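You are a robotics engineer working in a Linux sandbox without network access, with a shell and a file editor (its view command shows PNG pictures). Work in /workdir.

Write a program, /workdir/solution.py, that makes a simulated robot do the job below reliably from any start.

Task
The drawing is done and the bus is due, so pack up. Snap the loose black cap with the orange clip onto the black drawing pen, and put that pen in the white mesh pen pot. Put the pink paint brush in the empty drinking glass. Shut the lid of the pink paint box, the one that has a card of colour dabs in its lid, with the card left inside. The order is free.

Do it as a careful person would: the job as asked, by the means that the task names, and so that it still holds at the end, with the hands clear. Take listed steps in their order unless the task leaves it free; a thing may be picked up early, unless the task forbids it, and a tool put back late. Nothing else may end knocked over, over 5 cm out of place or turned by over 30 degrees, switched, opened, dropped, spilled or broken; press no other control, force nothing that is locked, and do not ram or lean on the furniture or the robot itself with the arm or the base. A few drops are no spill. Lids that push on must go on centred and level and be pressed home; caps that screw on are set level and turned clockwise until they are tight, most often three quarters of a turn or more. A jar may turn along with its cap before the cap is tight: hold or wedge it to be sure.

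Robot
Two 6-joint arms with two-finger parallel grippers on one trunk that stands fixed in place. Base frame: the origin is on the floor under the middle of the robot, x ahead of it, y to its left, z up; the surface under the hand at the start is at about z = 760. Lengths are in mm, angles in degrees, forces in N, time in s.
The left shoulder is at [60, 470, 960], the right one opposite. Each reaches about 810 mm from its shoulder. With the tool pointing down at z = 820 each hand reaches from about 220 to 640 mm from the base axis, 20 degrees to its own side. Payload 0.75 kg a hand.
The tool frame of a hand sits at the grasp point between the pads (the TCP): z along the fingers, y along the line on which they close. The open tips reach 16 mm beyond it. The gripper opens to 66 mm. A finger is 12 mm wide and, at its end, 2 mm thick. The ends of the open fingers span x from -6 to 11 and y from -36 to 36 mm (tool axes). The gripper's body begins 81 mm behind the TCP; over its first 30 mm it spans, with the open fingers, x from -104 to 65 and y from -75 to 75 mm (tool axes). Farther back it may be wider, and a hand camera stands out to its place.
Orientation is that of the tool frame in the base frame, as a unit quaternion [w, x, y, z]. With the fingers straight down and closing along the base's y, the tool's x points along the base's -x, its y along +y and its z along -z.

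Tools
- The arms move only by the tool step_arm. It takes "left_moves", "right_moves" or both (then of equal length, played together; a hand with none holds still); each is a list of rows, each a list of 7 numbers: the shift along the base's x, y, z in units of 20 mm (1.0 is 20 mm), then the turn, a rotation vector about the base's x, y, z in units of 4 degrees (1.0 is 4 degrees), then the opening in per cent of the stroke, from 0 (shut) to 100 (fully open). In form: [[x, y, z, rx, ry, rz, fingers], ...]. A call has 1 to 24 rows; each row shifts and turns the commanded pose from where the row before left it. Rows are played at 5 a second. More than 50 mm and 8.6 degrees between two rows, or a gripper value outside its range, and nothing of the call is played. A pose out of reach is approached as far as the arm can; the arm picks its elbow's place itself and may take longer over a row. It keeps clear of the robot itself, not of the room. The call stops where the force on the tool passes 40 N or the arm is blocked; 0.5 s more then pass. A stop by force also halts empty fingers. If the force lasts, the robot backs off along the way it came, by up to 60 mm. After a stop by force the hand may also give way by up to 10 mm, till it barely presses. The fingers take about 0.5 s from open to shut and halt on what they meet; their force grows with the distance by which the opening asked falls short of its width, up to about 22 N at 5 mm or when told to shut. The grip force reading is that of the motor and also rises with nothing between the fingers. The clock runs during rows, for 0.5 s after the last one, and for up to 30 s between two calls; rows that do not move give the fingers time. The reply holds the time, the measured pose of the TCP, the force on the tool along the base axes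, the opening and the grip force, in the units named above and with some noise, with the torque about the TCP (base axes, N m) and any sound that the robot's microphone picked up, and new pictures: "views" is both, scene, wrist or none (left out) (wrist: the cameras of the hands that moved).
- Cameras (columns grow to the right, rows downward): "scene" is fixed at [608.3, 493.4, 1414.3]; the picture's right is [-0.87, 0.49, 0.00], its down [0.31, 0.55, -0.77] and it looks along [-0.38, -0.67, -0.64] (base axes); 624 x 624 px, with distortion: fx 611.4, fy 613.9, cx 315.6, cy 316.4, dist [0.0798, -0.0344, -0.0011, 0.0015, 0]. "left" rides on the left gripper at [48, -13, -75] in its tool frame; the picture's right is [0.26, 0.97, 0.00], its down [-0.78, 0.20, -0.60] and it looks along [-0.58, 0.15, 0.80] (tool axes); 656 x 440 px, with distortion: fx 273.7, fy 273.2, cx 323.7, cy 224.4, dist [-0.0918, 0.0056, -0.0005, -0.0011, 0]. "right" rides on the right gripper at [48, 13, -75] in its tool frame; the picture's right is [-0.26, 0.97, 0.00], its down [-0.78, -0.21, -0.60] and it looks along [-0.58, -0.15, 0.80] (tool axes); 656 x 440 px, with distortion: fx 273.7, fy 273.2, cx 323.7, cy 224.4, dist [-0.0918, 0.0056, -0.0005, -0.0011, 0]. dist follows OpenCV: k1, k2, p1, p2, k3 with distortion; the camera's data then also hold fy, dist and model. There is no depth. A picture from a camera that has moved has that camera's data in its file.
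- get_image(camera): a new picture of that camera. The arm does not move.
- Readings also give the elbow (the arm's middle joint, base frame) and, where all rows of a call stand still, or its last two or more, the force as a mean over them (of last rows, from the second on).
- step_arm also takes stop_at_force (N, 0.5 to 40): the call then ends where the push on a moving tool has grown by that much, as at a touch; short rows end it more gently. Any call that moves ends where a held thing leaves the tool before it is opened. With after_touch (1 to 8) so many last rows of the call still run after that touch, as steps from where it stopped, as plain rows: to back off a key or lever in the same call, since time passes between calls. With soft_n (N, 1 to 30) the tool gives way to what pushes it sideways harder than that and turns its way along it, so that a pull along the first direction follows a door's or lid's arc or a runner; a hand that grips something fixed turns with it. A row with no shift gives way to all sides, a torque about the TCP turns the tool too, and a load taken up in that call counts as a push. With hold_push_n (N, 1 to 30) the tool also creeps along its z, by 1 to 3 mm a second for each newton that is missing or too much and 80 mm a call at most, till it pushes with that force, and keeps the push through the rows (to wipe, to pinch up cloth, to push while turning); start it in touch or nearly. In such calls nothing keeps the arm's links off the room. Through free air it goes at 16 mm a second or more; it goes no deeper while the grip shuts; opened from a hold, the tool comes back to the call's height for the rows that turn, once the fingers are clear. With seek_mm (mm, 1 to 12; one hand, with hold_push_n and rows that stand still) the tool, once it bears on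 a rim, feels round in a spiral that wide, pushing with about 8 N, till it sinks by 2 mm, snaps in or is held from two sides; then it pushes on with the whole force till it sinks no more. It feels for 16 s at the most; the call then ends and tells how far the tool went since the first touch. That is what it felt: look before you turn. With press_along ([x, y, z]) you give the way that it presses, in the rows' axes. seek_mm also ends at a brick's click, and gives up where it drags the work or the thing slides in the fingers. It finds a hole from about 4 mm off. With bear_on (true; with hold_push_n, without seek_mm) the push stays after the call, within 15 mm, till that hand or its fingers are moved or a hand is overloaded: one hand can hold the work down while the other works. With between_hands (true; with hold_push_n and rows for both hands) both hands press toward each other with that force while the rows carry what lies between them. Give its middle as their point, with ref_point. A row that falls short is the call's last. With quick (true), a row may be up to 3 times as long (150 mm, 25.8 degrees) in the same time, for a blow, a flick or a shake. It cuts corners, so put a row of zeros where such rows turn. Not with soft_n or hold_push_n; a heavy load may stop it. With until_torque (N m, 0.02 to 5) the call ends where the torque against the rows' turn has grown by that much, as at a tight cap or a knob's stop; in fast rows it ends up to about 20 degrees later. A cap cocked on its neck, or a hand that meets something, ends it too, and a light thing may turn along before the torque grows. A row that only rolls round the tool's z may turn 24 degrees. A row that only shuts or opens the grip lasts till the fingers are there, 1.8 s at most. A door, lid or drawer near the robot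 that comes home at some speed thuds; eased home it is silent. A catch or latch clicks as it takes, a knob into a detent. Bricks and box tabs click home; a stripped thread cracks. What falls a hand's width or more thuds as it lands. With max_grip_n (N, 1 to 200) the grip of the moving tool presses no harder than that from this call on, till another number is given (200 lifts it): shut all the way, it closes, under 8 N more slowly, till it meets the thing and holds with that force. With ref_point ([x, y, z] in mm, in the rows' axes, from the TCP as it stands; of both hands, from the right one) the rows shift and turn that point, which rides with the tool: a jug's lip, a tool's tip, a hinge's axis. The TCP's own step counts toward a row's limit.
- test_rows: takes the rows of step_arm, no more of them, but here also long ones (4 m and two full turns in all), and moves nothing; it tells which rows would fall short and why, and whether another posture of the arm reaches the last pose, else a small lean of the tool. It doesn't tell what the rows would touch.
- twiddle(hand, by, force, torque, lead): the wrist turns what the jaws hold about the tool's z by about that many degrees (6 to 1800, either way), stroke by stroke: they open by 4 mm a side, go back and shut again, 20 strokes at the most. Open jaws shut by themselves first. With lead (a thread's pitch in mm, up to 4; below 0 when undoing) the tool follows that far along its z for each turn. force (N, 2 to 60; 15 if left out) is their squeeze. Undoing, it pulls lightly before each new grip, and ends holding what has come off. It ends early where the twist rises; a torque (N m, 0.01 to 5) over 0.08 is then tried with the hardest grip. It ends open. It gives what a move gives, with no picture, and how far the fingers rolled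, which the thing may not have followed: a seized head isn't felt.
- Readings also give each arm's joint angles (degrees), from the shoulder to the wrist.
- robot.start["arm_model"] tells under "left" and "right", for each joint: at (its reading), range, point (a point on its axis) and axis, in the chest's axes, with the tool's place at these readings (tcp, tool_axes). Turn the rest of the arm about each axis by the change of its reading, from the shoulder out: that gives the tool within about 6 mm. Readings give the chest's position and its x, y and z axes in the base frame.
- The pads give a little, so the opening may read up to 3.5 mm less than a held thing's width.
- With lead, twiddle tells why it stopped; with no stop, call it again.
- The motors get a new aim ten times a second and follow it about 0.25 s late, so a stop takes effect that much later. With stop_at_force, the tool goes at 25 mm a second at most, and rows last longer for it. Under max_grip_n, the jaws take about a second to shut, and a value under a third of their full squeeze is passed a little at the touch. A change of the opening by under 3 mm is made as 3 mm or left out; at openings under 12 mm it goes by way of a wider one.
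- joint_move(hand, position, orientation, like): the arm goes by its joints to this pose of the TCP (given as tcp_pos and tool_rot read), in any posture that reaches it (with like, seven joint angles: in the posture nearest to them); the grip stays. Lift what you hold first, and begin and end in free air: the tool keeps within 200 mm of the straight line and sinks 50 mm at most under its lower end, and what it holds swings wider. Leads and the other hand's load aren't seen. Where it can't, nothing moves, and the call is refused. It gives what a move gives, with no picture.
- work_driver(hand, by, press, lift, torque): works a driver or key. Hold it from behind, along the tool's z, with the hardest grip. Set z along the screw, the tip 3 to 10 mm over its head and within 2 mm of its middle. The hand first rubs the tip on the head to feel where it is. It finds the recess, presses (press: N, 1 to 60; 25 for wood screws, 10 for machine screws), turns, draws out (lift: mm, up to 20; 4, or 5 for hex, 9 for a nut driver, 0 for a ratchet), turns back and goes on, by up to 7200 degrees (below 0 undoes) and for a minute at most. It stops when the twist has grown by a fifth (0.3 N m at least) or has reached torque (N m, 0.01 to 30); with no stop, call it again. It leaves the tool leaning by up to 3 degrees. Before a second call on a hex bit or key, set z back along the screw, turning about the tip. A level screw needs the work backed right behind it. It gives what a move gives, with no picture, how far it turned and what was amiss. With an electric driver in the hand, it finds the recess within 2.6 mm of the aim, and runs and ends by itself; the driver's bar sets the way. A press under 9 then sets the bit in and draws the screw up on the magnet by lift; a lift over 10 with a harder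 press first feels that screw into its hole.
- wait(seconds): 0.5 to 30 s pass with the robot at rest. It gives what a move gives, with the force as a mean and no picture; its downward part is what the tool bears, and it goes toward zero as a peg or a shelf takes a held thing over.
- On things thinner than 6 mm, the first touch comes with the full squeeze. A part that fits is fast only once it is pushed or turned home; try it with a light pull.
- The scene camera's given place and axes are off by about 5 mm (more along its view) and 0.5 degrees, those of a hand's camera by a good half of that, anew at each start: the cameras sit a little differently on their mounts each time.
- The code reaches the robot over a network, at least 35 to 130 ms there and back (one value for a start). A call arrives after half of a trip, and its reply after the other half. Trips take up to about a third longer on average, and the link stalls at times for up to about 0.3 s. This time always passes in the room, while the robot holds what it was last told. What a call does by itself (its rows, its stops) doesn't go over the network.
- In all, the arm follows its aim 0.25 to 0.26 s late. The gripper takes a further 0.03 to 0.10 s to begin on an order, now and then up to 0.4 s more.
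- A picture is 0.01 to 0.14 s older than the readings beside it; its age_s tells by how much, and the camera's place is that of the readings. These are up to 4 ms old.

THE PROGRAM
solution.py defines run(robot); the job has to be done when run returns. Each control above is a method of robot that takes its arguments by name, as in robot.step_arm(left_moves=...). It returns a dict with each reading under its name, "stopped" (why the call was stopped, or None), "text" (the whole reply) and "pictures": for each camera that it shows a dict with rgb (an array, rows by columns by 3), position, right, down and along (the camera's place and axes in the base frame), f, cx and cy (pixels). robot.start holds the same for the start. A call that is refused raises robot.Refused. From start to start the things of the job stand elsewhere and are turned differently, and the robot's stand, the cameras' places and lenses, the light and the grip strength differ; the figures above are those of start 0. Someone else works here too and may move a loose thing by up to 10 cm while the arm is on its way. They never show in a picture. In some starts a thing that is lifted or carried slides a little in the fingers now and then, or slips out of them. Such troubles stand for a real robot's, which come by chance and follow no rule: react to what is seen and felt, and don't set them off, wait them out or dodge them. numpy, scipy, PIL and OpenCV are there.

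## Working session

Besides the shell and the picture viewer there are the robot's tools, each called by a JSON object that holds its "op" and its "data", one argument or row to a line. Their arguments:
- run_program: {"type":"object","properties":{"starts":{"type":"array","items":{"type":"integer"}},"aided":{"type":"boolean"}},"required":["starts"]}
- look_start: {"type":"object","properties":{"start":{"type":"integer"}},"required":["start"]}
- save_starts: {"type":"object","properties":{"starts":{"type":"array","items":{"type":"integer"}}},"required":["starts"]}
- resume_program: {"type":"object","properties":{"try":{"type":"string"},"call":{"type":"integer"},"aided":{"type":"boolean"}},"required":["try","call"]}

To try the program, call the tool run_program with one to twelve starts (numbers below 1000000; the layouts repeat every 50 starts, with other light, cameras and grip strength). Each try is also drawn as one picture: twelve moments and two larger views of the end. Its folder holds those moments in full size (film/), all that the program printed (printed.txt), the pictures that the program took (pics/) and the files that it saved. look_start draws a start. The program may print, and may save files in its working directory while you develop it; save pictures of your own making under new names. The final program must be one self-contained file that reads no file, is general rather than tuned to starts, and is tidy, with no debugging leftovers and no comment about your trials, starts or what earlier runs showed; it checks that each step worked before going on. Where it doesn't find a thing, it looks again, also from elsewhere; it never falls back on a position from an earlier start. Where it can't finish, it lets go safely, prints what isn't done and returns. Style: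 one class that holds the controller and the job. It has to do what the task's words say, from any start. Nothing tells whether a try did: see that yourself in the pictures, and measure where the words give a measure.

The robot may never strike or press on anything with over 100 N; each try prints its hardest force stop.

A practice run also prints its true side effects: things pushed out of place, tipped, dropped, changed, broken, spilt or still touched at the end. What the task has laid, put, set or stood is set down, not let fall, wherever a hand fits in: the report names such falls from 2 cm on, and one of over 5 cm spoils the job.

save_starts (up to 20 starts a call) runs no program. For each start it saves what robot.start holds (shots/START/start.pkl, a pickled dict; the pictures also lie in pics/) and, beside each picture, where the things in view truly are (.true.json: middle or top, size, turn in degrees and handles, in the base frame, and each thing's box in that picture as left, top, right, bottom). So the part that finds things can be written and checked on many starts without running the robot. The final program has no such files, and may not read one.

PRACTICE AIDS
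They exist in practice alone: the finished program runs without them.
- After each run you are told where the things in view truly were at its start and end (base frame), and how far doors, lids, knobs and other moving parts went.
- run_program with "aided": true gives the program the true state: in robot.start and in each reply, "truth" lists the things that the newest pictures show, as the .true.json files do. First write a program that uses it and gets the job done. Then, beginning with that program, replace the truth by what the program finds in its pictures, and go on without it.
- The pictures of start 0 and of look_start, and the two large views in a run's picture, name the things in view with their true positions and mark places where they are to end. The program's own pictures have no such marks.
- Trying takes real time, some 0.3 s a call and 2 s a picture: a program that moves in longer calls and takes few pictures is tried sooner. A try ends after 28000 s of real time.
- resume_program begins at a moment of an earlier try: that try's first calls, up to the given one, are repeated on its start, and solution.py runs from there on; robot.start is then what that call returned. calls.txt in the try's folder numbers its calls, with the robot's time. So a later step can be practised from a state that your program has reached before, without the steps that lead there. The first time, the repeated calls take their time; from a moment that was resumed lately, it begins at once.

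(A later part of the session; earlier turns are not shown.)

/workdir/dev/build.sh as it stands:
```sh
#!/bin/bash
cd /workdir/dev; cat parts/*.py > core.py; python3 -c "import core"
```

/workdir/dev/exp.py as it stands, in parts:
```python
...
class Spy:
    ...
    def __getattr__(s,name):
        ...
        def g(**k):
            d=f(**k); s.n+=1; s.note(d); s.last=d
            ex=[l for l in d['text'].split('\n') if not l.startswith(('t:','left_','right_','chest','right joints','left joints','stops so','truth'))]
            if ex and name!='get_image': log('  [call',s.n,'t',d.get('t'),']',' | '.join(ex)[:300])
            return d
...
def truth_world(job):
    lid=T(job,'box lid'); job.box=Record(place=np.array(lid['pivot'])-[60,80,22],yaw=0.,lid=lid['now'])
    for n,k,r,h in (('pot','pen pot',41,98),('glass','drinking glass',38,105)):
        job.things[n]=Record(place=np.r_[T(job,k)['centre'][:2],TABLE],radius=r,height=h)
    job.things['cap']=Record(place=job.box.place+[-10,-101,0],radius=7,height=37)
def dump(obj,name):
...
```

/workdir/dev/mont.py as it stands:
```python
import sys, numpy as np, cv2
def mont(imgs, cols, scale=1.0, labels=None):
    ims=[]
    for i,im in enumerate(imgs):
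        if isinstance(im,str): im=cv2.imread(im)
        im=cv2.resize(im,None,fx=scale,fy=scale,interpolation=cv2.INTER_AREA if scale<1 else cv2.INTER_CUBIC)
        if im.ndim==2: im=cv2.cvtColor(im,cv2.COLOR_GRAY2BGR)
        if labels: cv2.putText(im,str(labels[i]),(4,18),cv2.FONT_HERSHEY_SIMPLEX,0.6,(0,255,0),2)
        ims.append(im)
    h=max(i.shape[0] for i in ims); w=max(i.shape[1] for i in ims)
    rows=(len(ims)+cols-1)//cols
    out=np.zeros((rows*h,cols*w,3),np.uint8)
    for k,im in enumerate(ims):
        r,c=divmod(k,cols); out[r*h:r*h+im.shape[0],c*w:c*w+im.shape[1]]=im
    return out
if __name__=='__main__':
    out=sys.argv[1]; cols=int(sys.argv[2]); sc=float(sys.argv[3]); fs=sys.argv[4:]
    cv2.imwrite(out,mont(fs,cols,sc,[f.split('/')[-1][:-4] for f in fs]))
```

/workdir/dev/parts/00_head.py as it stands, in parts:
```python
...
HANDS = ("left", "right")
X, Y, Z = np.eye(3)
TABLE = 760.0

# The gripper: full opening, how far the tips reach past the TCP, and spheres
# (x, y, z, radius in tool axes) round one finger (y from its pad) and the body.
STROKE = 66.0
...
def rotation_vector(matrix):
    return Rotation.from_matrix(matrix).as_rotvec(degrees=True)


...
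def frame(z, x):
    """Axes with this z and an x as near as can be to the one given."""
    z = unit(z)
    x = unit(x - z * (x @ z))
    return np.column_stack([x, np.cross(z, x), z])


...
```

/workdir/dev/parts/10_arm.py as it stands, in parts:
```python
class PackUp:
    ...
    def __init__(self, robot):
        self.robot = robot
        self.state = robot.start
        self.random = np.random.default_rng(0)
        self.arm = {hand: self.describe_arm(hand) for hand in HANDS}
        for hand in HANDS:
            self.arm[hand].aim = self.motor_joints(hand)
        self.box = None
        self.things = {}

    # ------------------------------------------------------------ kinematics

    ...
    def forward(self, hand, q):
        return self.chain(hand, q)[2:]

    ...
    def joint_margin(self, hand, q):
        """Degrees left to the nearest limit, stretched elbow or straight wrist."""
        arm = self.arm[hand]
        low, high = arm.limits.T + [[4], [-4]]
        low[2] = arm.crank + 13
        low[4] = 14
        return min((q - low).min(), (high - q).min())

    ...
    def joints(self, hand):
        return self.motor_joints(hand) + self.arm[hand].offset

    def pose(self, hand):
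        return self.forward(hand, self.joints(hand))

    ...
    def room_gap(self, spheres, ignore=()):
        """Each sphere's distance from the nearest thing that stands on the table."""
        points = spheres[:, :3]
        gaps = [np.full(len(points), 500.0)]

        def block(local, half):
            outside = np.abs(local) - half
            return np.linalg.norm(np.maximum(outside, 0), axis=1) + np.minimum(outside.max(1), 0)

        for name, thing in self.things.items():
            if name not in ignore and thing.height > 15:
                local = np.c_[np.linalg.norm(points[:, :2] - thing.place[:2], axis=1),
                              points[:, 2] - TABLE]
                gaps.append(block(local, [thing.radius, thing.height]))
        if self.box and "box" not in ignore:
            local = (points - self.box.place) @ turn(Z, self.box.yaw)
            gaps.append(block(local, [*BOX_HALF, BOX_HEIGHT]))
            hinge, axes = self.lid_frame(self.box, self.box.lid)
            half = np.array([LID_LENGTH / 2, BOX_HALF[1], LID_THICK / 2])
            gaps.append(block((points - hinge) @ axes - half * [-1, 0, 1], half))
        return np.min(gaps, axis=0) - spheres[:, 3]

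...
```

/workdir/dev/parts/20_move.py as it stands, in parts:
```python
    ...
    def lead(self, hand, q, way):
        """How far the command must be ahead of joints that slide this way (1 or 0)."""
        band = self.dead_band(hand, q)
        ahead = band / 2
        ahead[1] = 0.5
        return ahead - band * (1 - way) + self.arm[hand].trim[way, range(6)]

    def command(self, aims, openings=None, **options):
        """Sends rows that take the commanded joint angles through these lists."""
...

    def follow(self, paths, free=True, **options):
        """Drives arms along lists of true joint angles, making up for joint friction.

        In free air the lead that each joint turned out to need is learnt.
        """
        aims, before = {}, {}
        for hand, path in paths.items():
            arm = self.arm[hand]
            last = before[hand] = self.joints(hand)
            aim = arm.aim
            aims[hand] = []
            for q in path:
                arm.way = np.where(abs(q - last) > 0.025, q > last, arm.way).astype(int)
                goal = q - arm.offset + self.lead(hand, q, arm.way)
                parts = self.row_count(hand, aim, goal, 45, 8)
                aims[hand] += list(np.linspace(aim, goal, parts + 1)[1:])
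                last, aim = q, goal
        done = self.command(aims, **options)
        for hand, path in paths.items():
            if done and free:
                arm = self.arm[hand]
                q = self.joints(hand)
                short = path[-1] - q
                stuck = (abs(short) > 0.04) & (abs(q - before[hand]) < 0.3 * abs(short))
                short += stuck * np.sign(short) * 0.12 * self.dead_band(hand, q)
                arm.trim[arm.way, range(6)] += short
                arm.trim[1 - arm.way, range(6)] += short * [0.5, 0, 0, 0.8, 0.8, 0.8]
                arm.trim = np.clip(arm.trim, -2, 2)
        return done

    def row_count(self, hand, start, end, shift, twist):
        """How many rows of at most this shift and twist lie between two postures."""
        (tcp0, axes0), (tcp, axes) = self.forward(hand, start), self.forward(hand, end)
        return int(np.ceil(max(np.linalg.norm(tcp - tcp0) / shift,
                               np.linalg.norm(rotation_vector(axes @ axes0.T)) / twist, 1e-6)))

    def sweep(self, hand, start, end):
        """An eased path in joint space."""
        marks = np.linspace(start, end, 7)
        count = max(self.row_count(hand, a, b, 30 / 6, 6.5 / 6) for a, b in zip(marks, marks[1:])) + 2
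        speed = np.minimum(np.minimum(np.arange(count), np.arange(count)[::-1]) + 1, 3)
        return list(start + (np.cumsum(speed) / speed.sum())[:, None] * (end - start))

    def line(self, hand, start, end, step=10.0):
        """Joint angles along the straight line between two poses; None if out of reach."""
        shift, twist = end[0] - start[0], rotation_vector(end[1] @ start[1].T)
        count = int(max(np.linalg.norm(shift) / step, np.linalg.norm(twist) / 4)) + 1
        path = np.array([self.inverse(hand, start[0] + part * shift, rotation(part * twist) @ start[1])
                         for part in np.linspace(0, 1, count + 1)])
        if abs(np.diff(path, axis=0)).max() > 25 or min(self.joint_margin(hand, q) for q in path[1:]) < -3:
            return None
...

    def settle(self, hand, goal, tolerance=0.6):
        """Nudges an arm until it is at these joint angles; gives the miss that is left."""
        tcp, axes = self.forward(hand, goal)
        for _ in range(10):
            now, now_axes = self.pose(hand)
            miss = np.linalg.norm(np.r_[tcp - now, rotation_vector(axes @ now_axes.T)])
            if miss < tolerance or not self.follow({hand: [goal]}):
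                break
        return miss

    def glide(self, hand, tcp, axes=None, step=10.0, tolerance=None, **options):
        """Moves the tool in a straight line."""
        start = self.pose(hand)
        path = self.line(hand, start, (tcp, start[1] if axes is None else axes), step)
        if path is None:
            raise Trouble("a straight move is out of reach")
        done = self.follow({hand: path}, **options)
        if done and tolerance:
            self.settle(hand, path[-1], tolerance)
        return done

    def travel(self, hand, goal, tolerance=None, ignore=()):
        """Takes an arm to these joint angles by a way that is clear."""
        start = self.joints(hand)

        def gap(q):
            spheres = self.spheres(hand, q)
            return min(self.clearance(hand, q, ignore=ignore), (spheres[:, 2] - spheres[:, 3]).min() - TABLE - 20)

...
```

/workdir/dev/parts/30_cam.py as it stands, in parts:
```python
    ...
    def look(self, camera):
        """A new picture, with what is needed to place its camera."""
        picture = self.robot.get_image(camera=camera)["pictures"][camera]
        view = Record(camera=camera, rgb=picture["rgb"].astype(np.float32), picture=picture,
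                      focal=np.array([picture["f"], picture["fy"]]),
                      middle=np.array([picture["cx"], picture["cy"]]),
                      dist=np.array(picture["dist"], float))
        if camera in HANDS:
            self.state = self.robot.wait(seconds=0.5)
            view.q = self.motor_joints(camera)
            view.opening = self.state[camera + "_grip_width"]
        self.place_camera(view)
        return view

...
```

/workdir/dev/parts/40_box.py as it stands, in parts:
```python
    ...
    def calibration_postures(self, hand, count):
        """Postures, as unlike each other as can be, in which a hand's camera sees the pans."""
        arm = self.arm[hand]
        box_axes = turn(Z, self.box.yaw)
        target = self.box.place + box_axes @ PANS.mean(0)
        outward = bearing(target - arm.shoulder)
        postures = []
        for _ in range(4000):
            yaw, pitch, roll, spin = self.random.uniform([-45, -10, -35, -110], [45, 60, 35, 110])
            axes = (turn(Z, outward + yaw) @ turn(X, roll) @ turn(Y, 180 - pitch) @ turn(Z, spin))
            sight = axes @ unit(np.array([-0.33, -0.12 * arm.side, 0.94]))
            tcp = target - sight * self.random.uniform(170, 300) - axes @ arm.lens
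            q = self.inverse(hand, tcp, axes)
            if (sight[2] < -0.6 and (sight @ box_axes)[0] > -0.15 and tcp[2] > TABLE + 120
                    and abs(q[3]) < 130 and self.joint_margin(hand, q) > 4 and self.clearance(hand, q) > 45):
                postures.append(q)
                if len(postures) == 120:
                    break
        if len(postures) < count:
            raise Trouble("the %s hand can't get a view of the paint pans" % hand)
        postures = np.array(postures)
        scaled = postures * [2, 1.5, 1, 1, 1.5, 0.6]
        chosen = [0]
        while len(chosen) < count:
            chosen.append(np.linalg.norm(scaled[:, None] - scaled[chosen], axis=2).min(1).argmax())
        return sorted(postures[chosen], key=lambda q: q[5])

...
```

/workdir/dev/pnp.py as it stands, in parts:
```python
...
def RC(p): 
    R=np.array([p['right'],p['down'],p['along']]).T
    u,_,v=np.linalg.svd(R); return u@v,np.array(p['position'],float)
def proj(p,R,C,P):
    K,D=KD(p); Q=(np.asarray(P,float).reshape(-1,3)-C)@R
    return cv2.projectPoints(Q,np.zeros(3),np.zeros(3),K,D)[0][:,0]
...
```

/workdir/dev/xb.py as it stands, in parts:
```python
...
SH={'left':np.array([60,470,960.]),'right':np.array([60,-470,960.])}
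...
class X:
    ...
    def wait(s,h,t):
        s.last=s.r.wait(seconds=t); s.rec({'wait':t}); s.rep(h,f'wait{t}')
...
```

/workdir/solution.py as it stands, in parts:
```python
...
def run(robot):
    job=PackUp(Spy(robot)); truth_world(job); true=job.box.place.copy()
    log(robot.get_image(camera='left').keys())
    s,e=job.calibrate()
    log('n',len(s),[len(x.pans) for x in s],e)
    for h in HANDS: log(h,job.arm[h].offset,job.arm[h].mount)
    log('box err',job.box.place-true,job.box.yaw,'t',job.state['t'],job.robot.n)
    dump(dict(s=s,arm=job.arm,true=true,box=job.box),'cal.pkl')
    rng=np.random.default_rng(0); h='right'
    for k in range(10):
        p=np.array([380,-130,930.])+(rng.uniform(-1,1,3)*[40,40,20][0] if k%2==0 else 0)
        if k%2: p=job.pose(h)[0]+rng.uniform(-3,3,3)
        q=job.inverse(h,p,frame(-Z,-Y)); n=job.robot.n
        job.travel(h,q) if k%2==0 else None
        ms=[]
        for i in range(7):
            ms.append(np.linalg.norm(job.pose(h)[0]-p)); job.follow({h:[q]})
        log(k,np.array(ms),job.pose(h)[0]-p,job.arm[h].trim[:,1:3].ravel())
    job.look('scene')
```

View /workdir/view/m0.png

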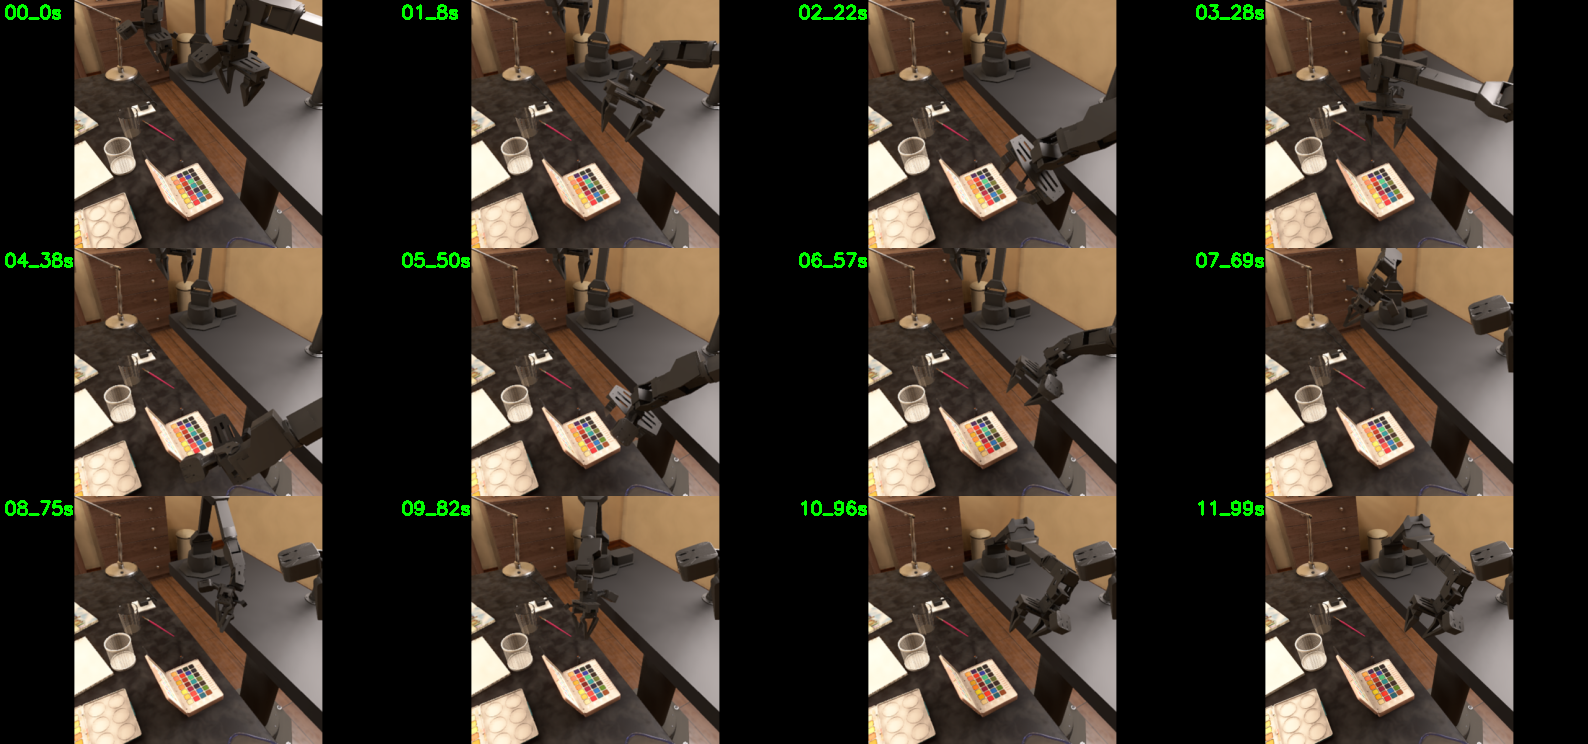

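```bash
cd /workdir; python3 - <<'E'
import sys; sys.path.insert(0,'dev')
from pnp import *
from mont import mont
import json
seen=set()
for r in ['004_start0']:
  log=pickle.load(open(f'runs/{r}/log.pkl','rb'))
  for d in log:
    for t in d.get('truth',[]):
        if t['name'] not in seen and ' pan' not in t['name']: seen.add(t['name']); print({k:v for k,v in t.items() if k in('name','centre','size','foot_top_z')})
out=[]
for r in ['004_start0','004_start4']:
  log=pickle.load(open(f'runs/{r}/log.pkl','rb'))
  for d in log:
    for h in SH:
        if h+'_moves' in d['args']: out.append((d[h+'_joint angles'][3],round(np.linalg.norm(d[h+'_mean force']))))
print(sorted(out)[:30])
# same layout (0,0): starts 0,3,8,21,24 ; crop lamp/platform
ims=[]
for i in (3,8,24):
    s=pickle.load(open(f'shots/{i}/start.pkl','rb')); p=s['pictures']['scene']; im=p['rgb'][...,::-1].copy(); R,C=RC(p)
    def line(a,b,c):
        P=np.linspace(a,b,20); uv=proj(p,R,C,P); ok=((P-C)@R)[:,2]>100; cv2.polylines(im,[uv[ok].astype(np.int32)],False,c,1)
    line([290,-700,760],[290,400,760],(0,255,0))
    for z,c in ((840,(255,0,0)),(880,(0,0,255))): line([190,-600,z],[190,400,z],c)
    line([380,-690,760],[380,-690,1100],(0,255,255))
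    ims.append(im)
cv2.imwrite('view/m0.png',mont(ims,3))
E
tail -3 runs/006_start0/calls.txt; ls runs/006_start0/pics | tail -2
```

```text
{'name': 'black drawing pen', 'centre': [480.0, -103.0, 765.0], 'size': [10.0, 10.0, 127.0], 'foot_top_z': [760.0, 770.0]}
{'name': 'pen pot', 'centre': [560.0, -130.0, 809.0], 'size': [80.0, 80.0, 98.0], 'foot_top_z': [760.0, 858.0]}
{'name': 'round paint brush', 'centre': [390.0, -248.0, 763.0], 'size': [190.0, 8.0, 7.0], 'foot_top_z': [758.0, 768.0]}
{'name': 'drinking glass', 'centre': [484.0, -276.0, 813.0], 'size': [74.0, 72.0, 105.0], 'foot_top_z': [760.0, 865.0]}
{'name': 'new paint box lid', 'centre': [489.0, 80.0, 836.0]}
{'name': 'colour swatch card', 'centre': [487.0, 80.0, 834.0], 'size': [156.0, 112.0, 1.0], 'foot_top_z': [782.0, 886.0]}
{'name': 'rosemary sprig', 'centre': [438.0, 444.0, 884.0], 'size': [104.0, 137.0, 200.0], 'foot_top_z': [781.0, 987.0]}
{'name': 'desk lamp plug', 'centre': [390.0, -410.0, 772.0], 'size': [36.0, 40.0, 43.0], 'foot_top_z': [750.0, 793.0]}
{'name': 'glass water jug', 'centre': [459.0, 447.0, 873.0], 'size': [260.0, 199.0, 226.0], 'foot_top_z': [760.0, 986.0]}
{'name': 'black pen cap', 'centre': [390.0, -21.0, 778.0], 'size': [13.0, 12.0, 37.0], 'foot_top_z': [760.0, 797.0]}
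{'name': 'desk lamp cord', 'centre': [340.0, -531.0, 767.0]}
{'name': 'new paint box', 'centre': [400.0, 80.0, 771.0], 'size': [162.0, 120.0, 22.0], 'foot_top_z': [760.0, 782.0]}
[(29.9, 30), (31.6, 33), (41.2, 30), (41.4, 31), (42.2, 29), (43.4, 28), (48.4, 28), (50.7, 28), (53.6, 29), (54.2, 27), (56.7, 31), (58.7, 26), (59.0, 22), (59.5, 30), (59.9, 6), (61.4, 23), (62.2, 20), (64.1, 24), (64.5, 22), (64.7, 23), (65.7, 8), (65.8, 9), (66.8, 28), (67.1, 20), (67.8, 12), (69.9, 7), (70.6, 20), (71.7, 20), (72.1, 18), (72.9, 20)]
51 96.5 s get_image
52 97.6 s wait
53 99.0 s step_arm
065_right.json
065_right.png
```

View /workdir/view/m0.png

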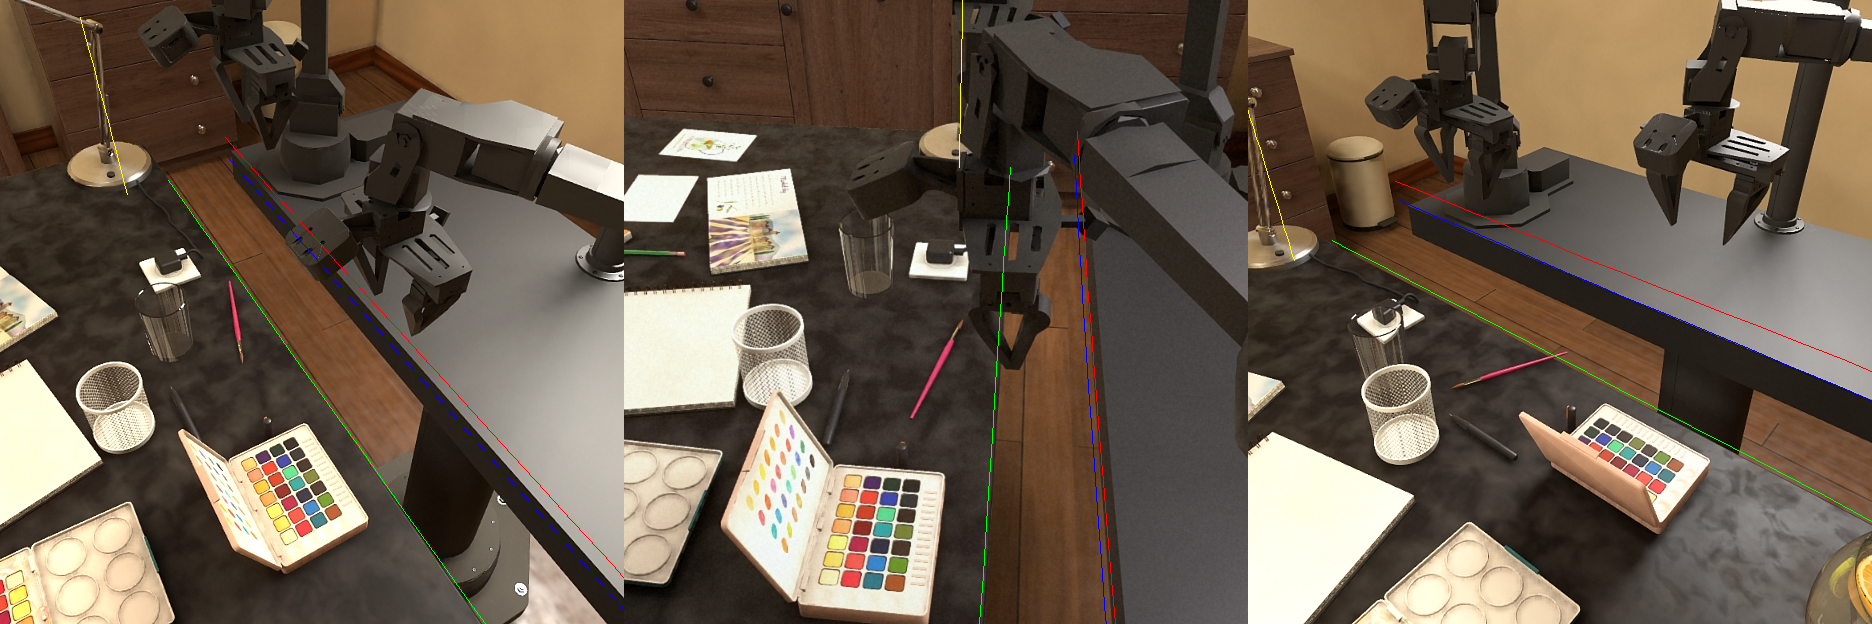

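```bash
cd /workdir
python3 - <<'E'
import re
p='dev/parts/20_move.py'; s=open(p).read()
a=s.index("    def follow("); b=s.index("    def row_count(")
s=s[:a]+'''    def follow(self, paths, free=True, **options):
        """Drives arms along lists of true joint angles, making up for joint friction.

        A joint that only goes on a little keeps the lead that it has. In free
        air, the lead of the joints that did slide is learnt.
        """
        aims, before = {}, {}
        for hand, path in paths.items():
            arm = self.arm[hand]
            last = before[hand] = self.joints(hand)
            aim = arm.aim
            kept = aim - (last - arm.offset) - self.lead(hand, last, arm.way)
            aims[hand] = []
            for q in path:
                way = np.where(abs(q - last) > 0.02, q > last, arm.way).astype(int)
                kept *= (way == arm.way) & (abs(q - before[hand]) < 0.6)
                arm.way = way
                goal = q - arm.offset + self.lead(hand, q, way) + kept
                aims[hand] += list(np.linspace(aim, goal, self.row_count(hand, aim, goal, 45, 8) + 1)[1:])
                last, aim = q, goal
        done = self.command(aims, **options)
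        for hand in paths:
            if done and free:
                arm = self.arm[hand]
                q = self.joints(hand)
                slid = (q - before[hand]) * (2 * arm.way - 1) > 0.15
                change = slid * (arm.aim - (q - arm.offset) - self.lead(hand, q, arm.way))
                arm.trim[arm.way, range(6)] += 0.8 * change
                arm.trim[1 - arm.way, range(6)] += change * [0.5, 0, 0, 0.8, 0.8, 0.8]
                arm.trim = np.clip(arm.trim, -2, 2)
        return done

'''+s[b:]
a=s.index("    def sweep("); b=s.index("    def line(")
s=s[:a]+'''    def sweep(self, hand, start, end):
        """An eased path in joint space. A stretched elbow goes slowly, since its
        friction would else read as a blow on the tool."""
        marks = np.linspace(start, end, 9)
        pace = []
        for a, b in zip(marks, marks[1:]):
            elbow_step = np.interp(min(a[2], b[2]), [30, 70], [1.2, 7])
            pace.append(max(self.row_count(hand, a, b, 3, 0.65) / 10, abs(b[2] - a[2]) / elbow_step))
        count = int(sum(pace)) + 3
        speed = np.minimum(np.minimum(np.arange(count), np.arange(count)[::-1]) + 1, 3)
        parts = np.interp(np.cumsum(speed) / speed.sum(), np.cumsum([0, *pace]) / sum(pace), np.linspace(0, 1, 9))
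        return list(start + parts[:, None] * (end - start))

'''+s[b:]
a=s.index("    def settle("); b=s.index("    def glide(")
s=s[:a]+'''    def settle(self, hand, goal, tolerance=0.6):
        """Nudges an arm until its tool is where these joint angles would put it.

        The big joints move in jerks, so they are left alone once they are
        near, and the wrist takes up the rest across the fingers.
        """
        tcp, axes = self.forward(hand, goal)
        weight = np.zeros((6, 6))
        weight[:3, :3] = np.diag([1, 1, 0.4]) @ axes.T
        weight[3:, 3:] = 0.5 * np.eye(3)
        tries = np.zeros(6)
        for _ in range(9):
            q = self.joints(hand)
            now, now_axes = self.forward(hand, q)
            miss = weight @ np.r_[tcp - now, rotation_vector(axes @ now_axes.T)]
            if np.linalg.norm(miss) < tolerance:
                return
            jacobian = weight @ self.jacobian(hand, q)
            onward = (goal > q) == self.arm[hand].way
            step = np.where(abs(goal - q) > np.where(onward, 0.1, 0.2), 0.8 * (goal - q), 0)
            step[3:] = np.linalg.lstsq(jacobian[:, 3:], miss - jacobian[:, :3] @ step[:3], rcond=None)[0]
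            step[3:] *= abs(step[3:]) > 0.06
            if not self.follow({hand: [q + step * (1 + 0.6 * tries)]}):
                return
            stuck = abs(self.joints(hand) - q) < 0.3 * abs(step)
            tries = stuck * np.minimum(tries + 1, 2)

'''+s[b:]
open(p,'w').write(s)
p='dev/parts/10_arm.py'; s=open(p).read()
s=s.replace('''        self.things = {}
''','''        self.things = {}
        self.lane = None
''',1)
s=s.replace('''        if self.box and "box" not in ignore:''','''        gaps.append(block(points - [0, 0, 0], PLATFORM))
        if self.lane:
            for wall, side in ((self.lane.left, 1), (self.lane.right, -1)):
                middle = [self.lane.front + 1000, wall + 1000 * side, TABLE]
                gaps.append(block(points - middle, [1000, 1000, CLUTTER_HEIGHT]))
        if self.box and "box" not in ignore:''').replace("points - [0, 0, 0]","points")
s=s.replace("low[2] = arm.crank + 13","low[2] = arm.crank + 19")
open(p,'w').write(s)
p='dev/parts/00_head.py'; s=open(p).read()
s=s.replace('''TABLE = 760.0
''','''TABLE = 760.0
PLATFORM = np.array([175.0, 700.0, 835.0])  # half sizes of the robot's own stand
CLUTTER_HEIGHT = 250.0  # kept clear above the table on either side of the work
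''')
open(p,'w').write(s)
p='dev/parts/40_box.py'; s=open(p).read()
s=s.replace("abs(q[3]) < 130 and self.joint_margin(hand, q) > 4","abs(q[3]) < 130 and self.joint_margin(hand, q) > 8")
open(p,'w').write(s)
p='dev/parts/30_cam.py'; s=open(p).read()
s=s.replace('''        picture = self.robot.get_image(camera=camera)["pictures"][camera]
''','''        if camera in HANDS:
            self.state = self.robot.wait(seconds=0.5)
        picture = self.robot.get_image(camera=camera)["pictures"][camera]
''').replace('''            self.state = self.robot.wait(seconds=0.5)
            view.q''','''            view.q''')
open(p,'w').write(s)
p='dev/exp.py'; s=open(p).read()
s=s.replace("    job.things['cap']=","    job.lane=Record(front=job.box.place[0]-60,left=job.box.place[1]+210,right=job.box.place[1]-640)\n    job.things['cap']=")
s=s.replace("'stops so','truth'","'stops so','truth','hardest press'")
open(p,'w').write(s)
E
dev/build.sh; python3 - <<'E'
s=open('/workdir/solution.py').read()
s=s.replace("""        ms=[]
        for i in range(7):
            ms.append(np.linalg.norm(job.pose(h)[0]-p)); job.follow({h:[q]})
        log(k,np.array(ms),job.pose(h)[0]-p,job.arm[h].trim[:,1:3].ravel())""","""        e0=job.pose(h)[0]-p; n=job.robot.n; job.settle(h,q); e1=job.pose(h)[0]-p; n=job.robot.n-n
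        job.state=job.robot.wait(seconds=3)
        log(k,e0,n,e1,job.pose(h)[0]-p,rotation_vector(job.pose(h)[1]@frame(-Z,-Y).T),job.arm[h].trim[:,1:3].ravel())""").replace("    log(robot.get_image(camera='left').keys())\n","")
open('/workdir/solution.py','w').write(s)
E
```

```text
(no output)
```

{"op": "run_program", "data": {
  "starts": [0,1],
  "aided": true
}}

```text
start 0: the program ran to its end; ended at 209 s after 131 calls; force stops 0; side effects: none; picture: runs/007_start0/film.png
truly, at the start (base frame, mm): black drawing pen middle [480.0, -103.0, 765.0], turned 0.0 degrees; pen pot middle [560.0, -130.0, 809.0], turned -90.0 degrees; round paint brush middle [390.0, -248.0, 763.0], turned -69.0 degrees; drinking glass middle [484.0, -276.0, 813.0], turned 173.0 degrees; new paint box lid middle [489.0, 80.0, 836.0], turned to 112.7 degrees (shut 0.0, open 185.0); new umber paint pan middle [375.0, 92.0, 775.0], turned -90.0 degrees; new olive paint pan middle [375.0, 74.0, 775.0], turned -90.0 degrees; new sap green paint pan middle [375.0, 111.0, 775.0], turned -90.0 degrees; new sepia paint pan middle [375.0, 55.0, 775.0], turned -90.0 degrees; new sienna paint pan middle [375.0, 130.0, 775.0], turned -90.0 degrees; colour swatch card middle [487.0, 80.0, 834.0], turned -90.0 degrees; new slate paint pan middle [375.0, 37.0, 775.0], turned -90.0 degrees; new indigo paint pan middle [396.0, 92.0, 775.0], turned -90.0 degrees; new turquoise paint pan middle [396.0, 74.0, 775.0], turned -90.0 degrees; new black paint pan middle [375.0, 18.0, 775.0], turned -90.0 degrees; new sky blue paint pan middle [396.0, 111.0, 775.0], turned -90.0 degrees
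truly, at the end (base frame, mm): black drawing pen middle [480.0, -103.0, 765.0], turned 0.0 degrees; pen pot middle [560.0, -130.0, 809.0], turned -90.0 degrees; round paint brush middle [390.0, -248.0, 763.0], turned -69.0 degrees; drinking glass middle [484.0, -276.0, 813.0], turned 173.0 degrees; new paint box lid middle [489.0, 80.0, 836.0], turned to 112.7 degrees (shut 0.0, open 185.0); black pen cap middle [390.0, -21.0, 778.0], turned -90.0 degrees; new deep green paint pan middle [396.0, 18.0, 775.0], turned -90.0 degrees; new black paint pan middle [375.0, 18.0, 775.0], turned -90.0 degrees; new violet paint pan middle [416.0, 18.0, 775.0], turned -90.0 degrees; new apricot paint pan middle [437.0, 18.0, 775.0], turned -90.0 degrees; new cobalt paint pan middle [396.0, 37.0, 775.0], turned -90.0 degrees; new slate paint pan middle [375.0, 37.0, 775.0], turned -90.0 degrees; new scarlet paint pan middle [416.0, 37.0, 775.0], turned -90.0 degrees; new coral paint pan middle [437.0, 37.0, 775.0], turned -90.0 degrees; colour swatch card middle [487.0, 80.0, 834.0], turned -90.0 degrees; new mint green paint pan middle [396.0, 55.0, 775.0], turned -90.0 degrees
truly, parts that move: new paint box lid turns from 0 (shut) to 185 (open) degrees: 112.7 at the start, 112.7 to 112.7 on the way, 112.7 at the end

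start 1: the program ran to its end; ended at 198 s after 123 calls; force stops 0; side effects: none; picture: runs/007_start1/film.png
truly, at the start (base frame, mm): black drawing pen middle [530.0, -103.0, 765.0], turned 0.0 degrees; pen pot middle [610.0, -130.0, 809.0], turned -90.0 degrees; round paint brush middle [449.0, -195.0, 763.0], turned 128.0 degrees; drinking glass middle [553.0, -400.0, 813.0], turned -123.0 degrees; new paint box lid middle [539.0, 80.0, 836.0], turned to 112.7 degrees (shut 0.0, open 185.0); new olive paint pan middle [425.0, 74.0, 775.0], turned -90.0 degrees; new sepia paint pan middle [425.0, 55.0, 775.0], turned -90.0 degrees; new umber paint pan middle [425.0, 92.0, 775.0], turned -90.0 degrees; new slate paint pan middle [425.0, 37.0, 775.0], turned -90.0 degrees; new sap green paint pan middle [425.0, 111.0, 775.0], turned -90.0 degrees; new black paint pan middle [425.0, 18.0, 775.0], turned -90.0 degrees; new sienna paint pan middle [425.0, 130.0, 775.0], turned -90.0 degrees; new turquoise paint pan middle [446.0, 74.0, 775.0], turned -90.0 degrees; new mint green paint pan middle [446.0, 55.0, 775.0], turned -90.0 degrees; new indigo paint pan middle [446.0, 92.0, 775.0], turned -90.0 degrees; new cobalt paint pan middle [446.0, 37.0, 775.0], turned -90.0 degrees
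truly, at the end (base frame, mm): black drawing pen middle [530.0, -103.0, 765.0], turned 0.0 degrees; pen pot middle [610.0, -130.0, 809.0], turned -90.0 degrees; round paint brush middle [449.0, -195.0, 763.0], turned 128.0 degrees; drinking glass middle [553.0, -400.0, 813.0], turned -123.0 degrees; new paint box lid middle [539.0, 80.0, 836.0], turned to 112.7 degrees (shut 0.0, open 185.0); black pen cap middle [440.0, -21.0, 778.0], turned -90.0 degrees; new black paint pan middle [425.0, 18.0, 775.0], turned -90.0 degrees; new deep green paint pan middle [446.0, 18.0, 775.0], turned -90.0 degrees; new violet paint pan middle [466.0, 18.0, 775.0], turned -90.0 degrees; new slate paint pan middle [425.0, 37.0, 775.0], turned -90.0 degrees; new apricot paint pan middle [487.0, 18.0, 775.0], turned -90.0 degrees; new cobalt paint pan middle [446.0, 37.0, 775.0], turned -90.0 degrees; new scarlet paint pan middle [466.0, 37.0, 775.0], turned -90.0 degrees; new sepia paint pan middle [425.0, 55.0, 775.0], turned -90.0 degrees; new coral paint pan middle [487.0, 37.0, 775.0], turned -90.0 degrees; new mint green paint pan middle [446.0, 55.0, 775.0], turned -90.0 degrees
truly, parts that move: new paint box lid turns from 0 (shut) to 185 (open) degrees: 112.7 at the start, 112.7 to 112.7 on the way, 112.7 at the end
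```

```bash
cd /workdir; cat runs/007_*/out.txt
```

```text
n 18 [24, 27, 25, 23, 27, 24, 23, 25, 26, 26, 24, 23, 23, 22, 27, 27, 27, 27] [0.55 0.61 0.55 0.53 0.81 0.43 0.8  0.63 0.68 0.56 0.2  0.3  0.47 0.3  0.46 0.33 0.29 0.3 ]
left [-0.1  -0.19  0.1   0.39 -0.25  2.74] [-1.24  2.2  -1.84  0.08  0.17 -0.09]
right [-0.11 -0.09  0.25  0.33 -0.44  0.54] [-1.92 -2.57 13.17 -0.09 -0.16 -0.04]
box err [-0.16 -0.02  0.  ] 0.12388363942347698 t 122.4 63
0 [0.01 0.98 5.2 ] 9 [-1.   -0.43 -2.02] [-0.38 -0.24 -1.73] [-0.12  0.34 -0.1 ] [-0.55  0.38 -0.19  0.36]
1 [ 2.9  -1.88 -2.48] 2 [-0.26 -0.14 -1.17] [-0.79 -0.47 -1.01] [-0.01  0.38  0.06] [-0.83  0.38 -0.19  0.75]
2 [ 0.1   1.78 -1.68] 4 [0.23 0.21 0.04] [0.84 0.64 0.43] [-0.02 -0.47  0.12] [-0.76  0.24 -0.36  0.52]
3 [-2.61 -1.9   2.98] 1 [ 0.36 -0.12  0.56] [0.96 0.36 0.72] [ 0.42 -0.1  -0.01] [-0.76  0.21 -0.35  0.52]
4 [-0.04 -0.7   0.4 ] 9 [-0.45 -0.73  0.23] [-0.68 -1.52 -1.09] [ 0.11  0.32 -0.07] [-0.89  0.71 -0.44  0.53]
5 [ 1.95 -2.18 -0.25] 5 [ 0.04 -0.09  0.93] [-0.47  0.4  -0.77] [-0.49 -0.34 -0.05] [-0.84  0.71 -0.5   0.53]
6 [-0.73 -0.03  2.87] 5 [-0.04  0.03 -1.32] [ 0.16  0.42 -1.03] [-0.29 -0.12 -0.24] [-0.84  0.34 -0.17  0.33]
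7 [ 2.25 -1.02 -0.88] 8 [ 0.13  0.48 -0.19] [ 0.72  0.6  -0.06] [-0.05  0.09  0.33] [-0.52  0.1   0.12 -0.22]
8 [-0.08  0.44 -0.48] 0 [-0.08  0.44 -0.48] [0.82 0.82 1.63] [ 0.3  -0.21 -0.18] [-0.51  0.02  0.12 -0.22]
9 [-2.89 -1.11 -0.9 ] 9 [0.46 0.2  0.38] [0.93 0.6  0.67] [-0.11 -0.03  0.23] [-0.64  0.64 -0.5   0.41]
n 18 [23, 24, 24, 23, 27, 25, 24, 24, 26, 18, 25, 25, 18, 22, 19, 18, 20, 24] [0.35 0.47 0.4  0.39 0.27 0.32 0.47 0.29 0.36 0.39 0.39 0.3  0.22 0.56 0.33 0.51 0.42 0.2 ]
left [-2.1  -0.18  0.45  2.16  2.06  3.77] [-0.92  0.13 -2.54  0.09  0.24 -0.13]
right [ 0.81 -0.15  0.1   0.4  -2.75  0.51] [ 0.5  -0.22  0.02 -0.29  0.21  0.19]
box err [-0.42  7.72  0.  ] 1.1805513997579704 t 115.9 62
0 [0.75 1.75 2.66] 8 [-0.22 -0.01 -0.62] [-0.3 -0.3 -0.1] [ 0.18 -0.14  0.01] [-0.6  -0.1  -0.38  0.24]
1 [ 2.9  -1.88 -2.48] 3 [-0.48 -0.09  0.74] [-0.89 -0.52  0.76] [-0.1   0.24  0.19] [-0.6   0.04 -0.38  0.24]
2 [0.49 0.23 1.03] 6 [ 0.08  0.13 -0.52] [-0.23 -0.19 -0.01] [-0.09 -0.32  0.02] [-0.77  0.34 -0.45  0.4 ]
3 [-2.61 -1.9   2.98] 5 [-0.12 -0.05 -0.76] [ 0.16  0.18 -0.61] [ 0.04  0.32 -0.14] [-0.77  0.24 -0.4   0.4 ]
4 [-0.28 -0.24  0.6 ] 0 [-0.28 -0.24  0.6 ] [-0.8  -0.99  0.8 ] [ 0.01  0.19 -0.22] [-0.77  0.24 -0.4   0.5 ]
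5 [ 1.95 -2.18 -0.25] 2 [ 0.12  0.48 -0.23] [-0.4   0.39 -0.01] [0.18 0.16 0.07] [-0.77  0.24 -0.4   0.5 ]
6 [ 0.05 -1.37  1.18] 2 [-0.01  0.35 -0.79] [ 0.37  1.06 -0.39] [-0.31 -0.32 -0.18] [-0.77  0.25 -0.13  0.21]
7 [ 2.25 -1.02 -0.88] 9 [0.62 0.47 2.49] [0.9  0.37 3.61] [ 0.01 -0.59  0.07] [-0.6   0.32 -0.38  0.09]
8 [ 0.34  1.47 -1.36] 9 [ 0.55 -0.21 -0.78] [1.11 0.69 1.66] [-0.16 -0.57  0.08] [-0.81  0.43 -0.5   0.19]
9 [-2.89 -1.11 -0.9 ] 1 [-0.54 -0.08  0.21] [0.24 0.08 0.33] [ 0.04 -0.32  0.11] [-0.81  0.32 -0.39  0.19]
```

```bash
cd /workdir && ls -R dev | head -50 && wc -l dev/parts/*.py && cat dev/build.sh && cat solution.py
```

```text
dev:
__pycache__
build.sh
cal_004_start0.pkl
cal_004_start4.pkl
core.py
exp.py
fit.py
mont.py
parts
pnp.py
xb.py

dev/__pycache__:
core.cpython-313.pyc
exp.cpython-313.pyc
xb.cpython-313.pyc

dev/parts:
00_head.py
10_arm.py
20_move.py
30_cam.py
40_box.py
   94 dev/parts/00_head.py
  179 dev/parts/10_arm.py
  185 dev/parts/20_move.py
   86 dev/parts/30_cam.py
  149 dev/parts/40_box.py
  693 total
#!/bin/bash
cd /workdir/dev; cat parts/*.py > core.py; python3 -c "import core"
import sys; sys.path.insert(0,'/workdir/dev')
from exp import *
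def run(robot):
    job=PackUp(Spy(robot)); truth_world(job); true=job.box.place.copy()
    s,e=job.calibrate()
    log('n',len(s),[len(x.pans) for x in s],e)
    for h in HANDS: log(h,job.arm[h].offset,job.arm[h].mount)
    log('box err',job.box.place-true,job.box.yaw,'t',job.state['t'],job.robot.n)
    dump(dict(s=s,arm=job.arm,true=true,box=job.box),'cal.pkl')
    rng=np.random.default_rng(0); h='right'
    for k in range(10):
        p=np.array([380,-130,930.])+(rng.uniform(-1,1,3)*[40,40,20][0] if k%2==0 else 0)
        if k%2: p=job.pose(h)[0]+rng.uniform(-3,3,3)
        q=job.inverse(h,p,frame(-Z,-Y)); n=job.robot.n
        job.travel(h,q) if k%2==0 else None
        e0=job.pose(h)[0]-p; n=job.robot.n; job.settle(h,q); e1=job.pose(h)[0]-p; n=job.robot.n-n
        job.state=job.robot.wait(seconds=3)
        log(k,e0,n,e1,job.pose(h)[0]-p,rotation_vector(job.pose(h)[1]@frame(-Z,-Y).T),job.arm[h].trim[:,1:3].ravel())
    job.look('scene')
```

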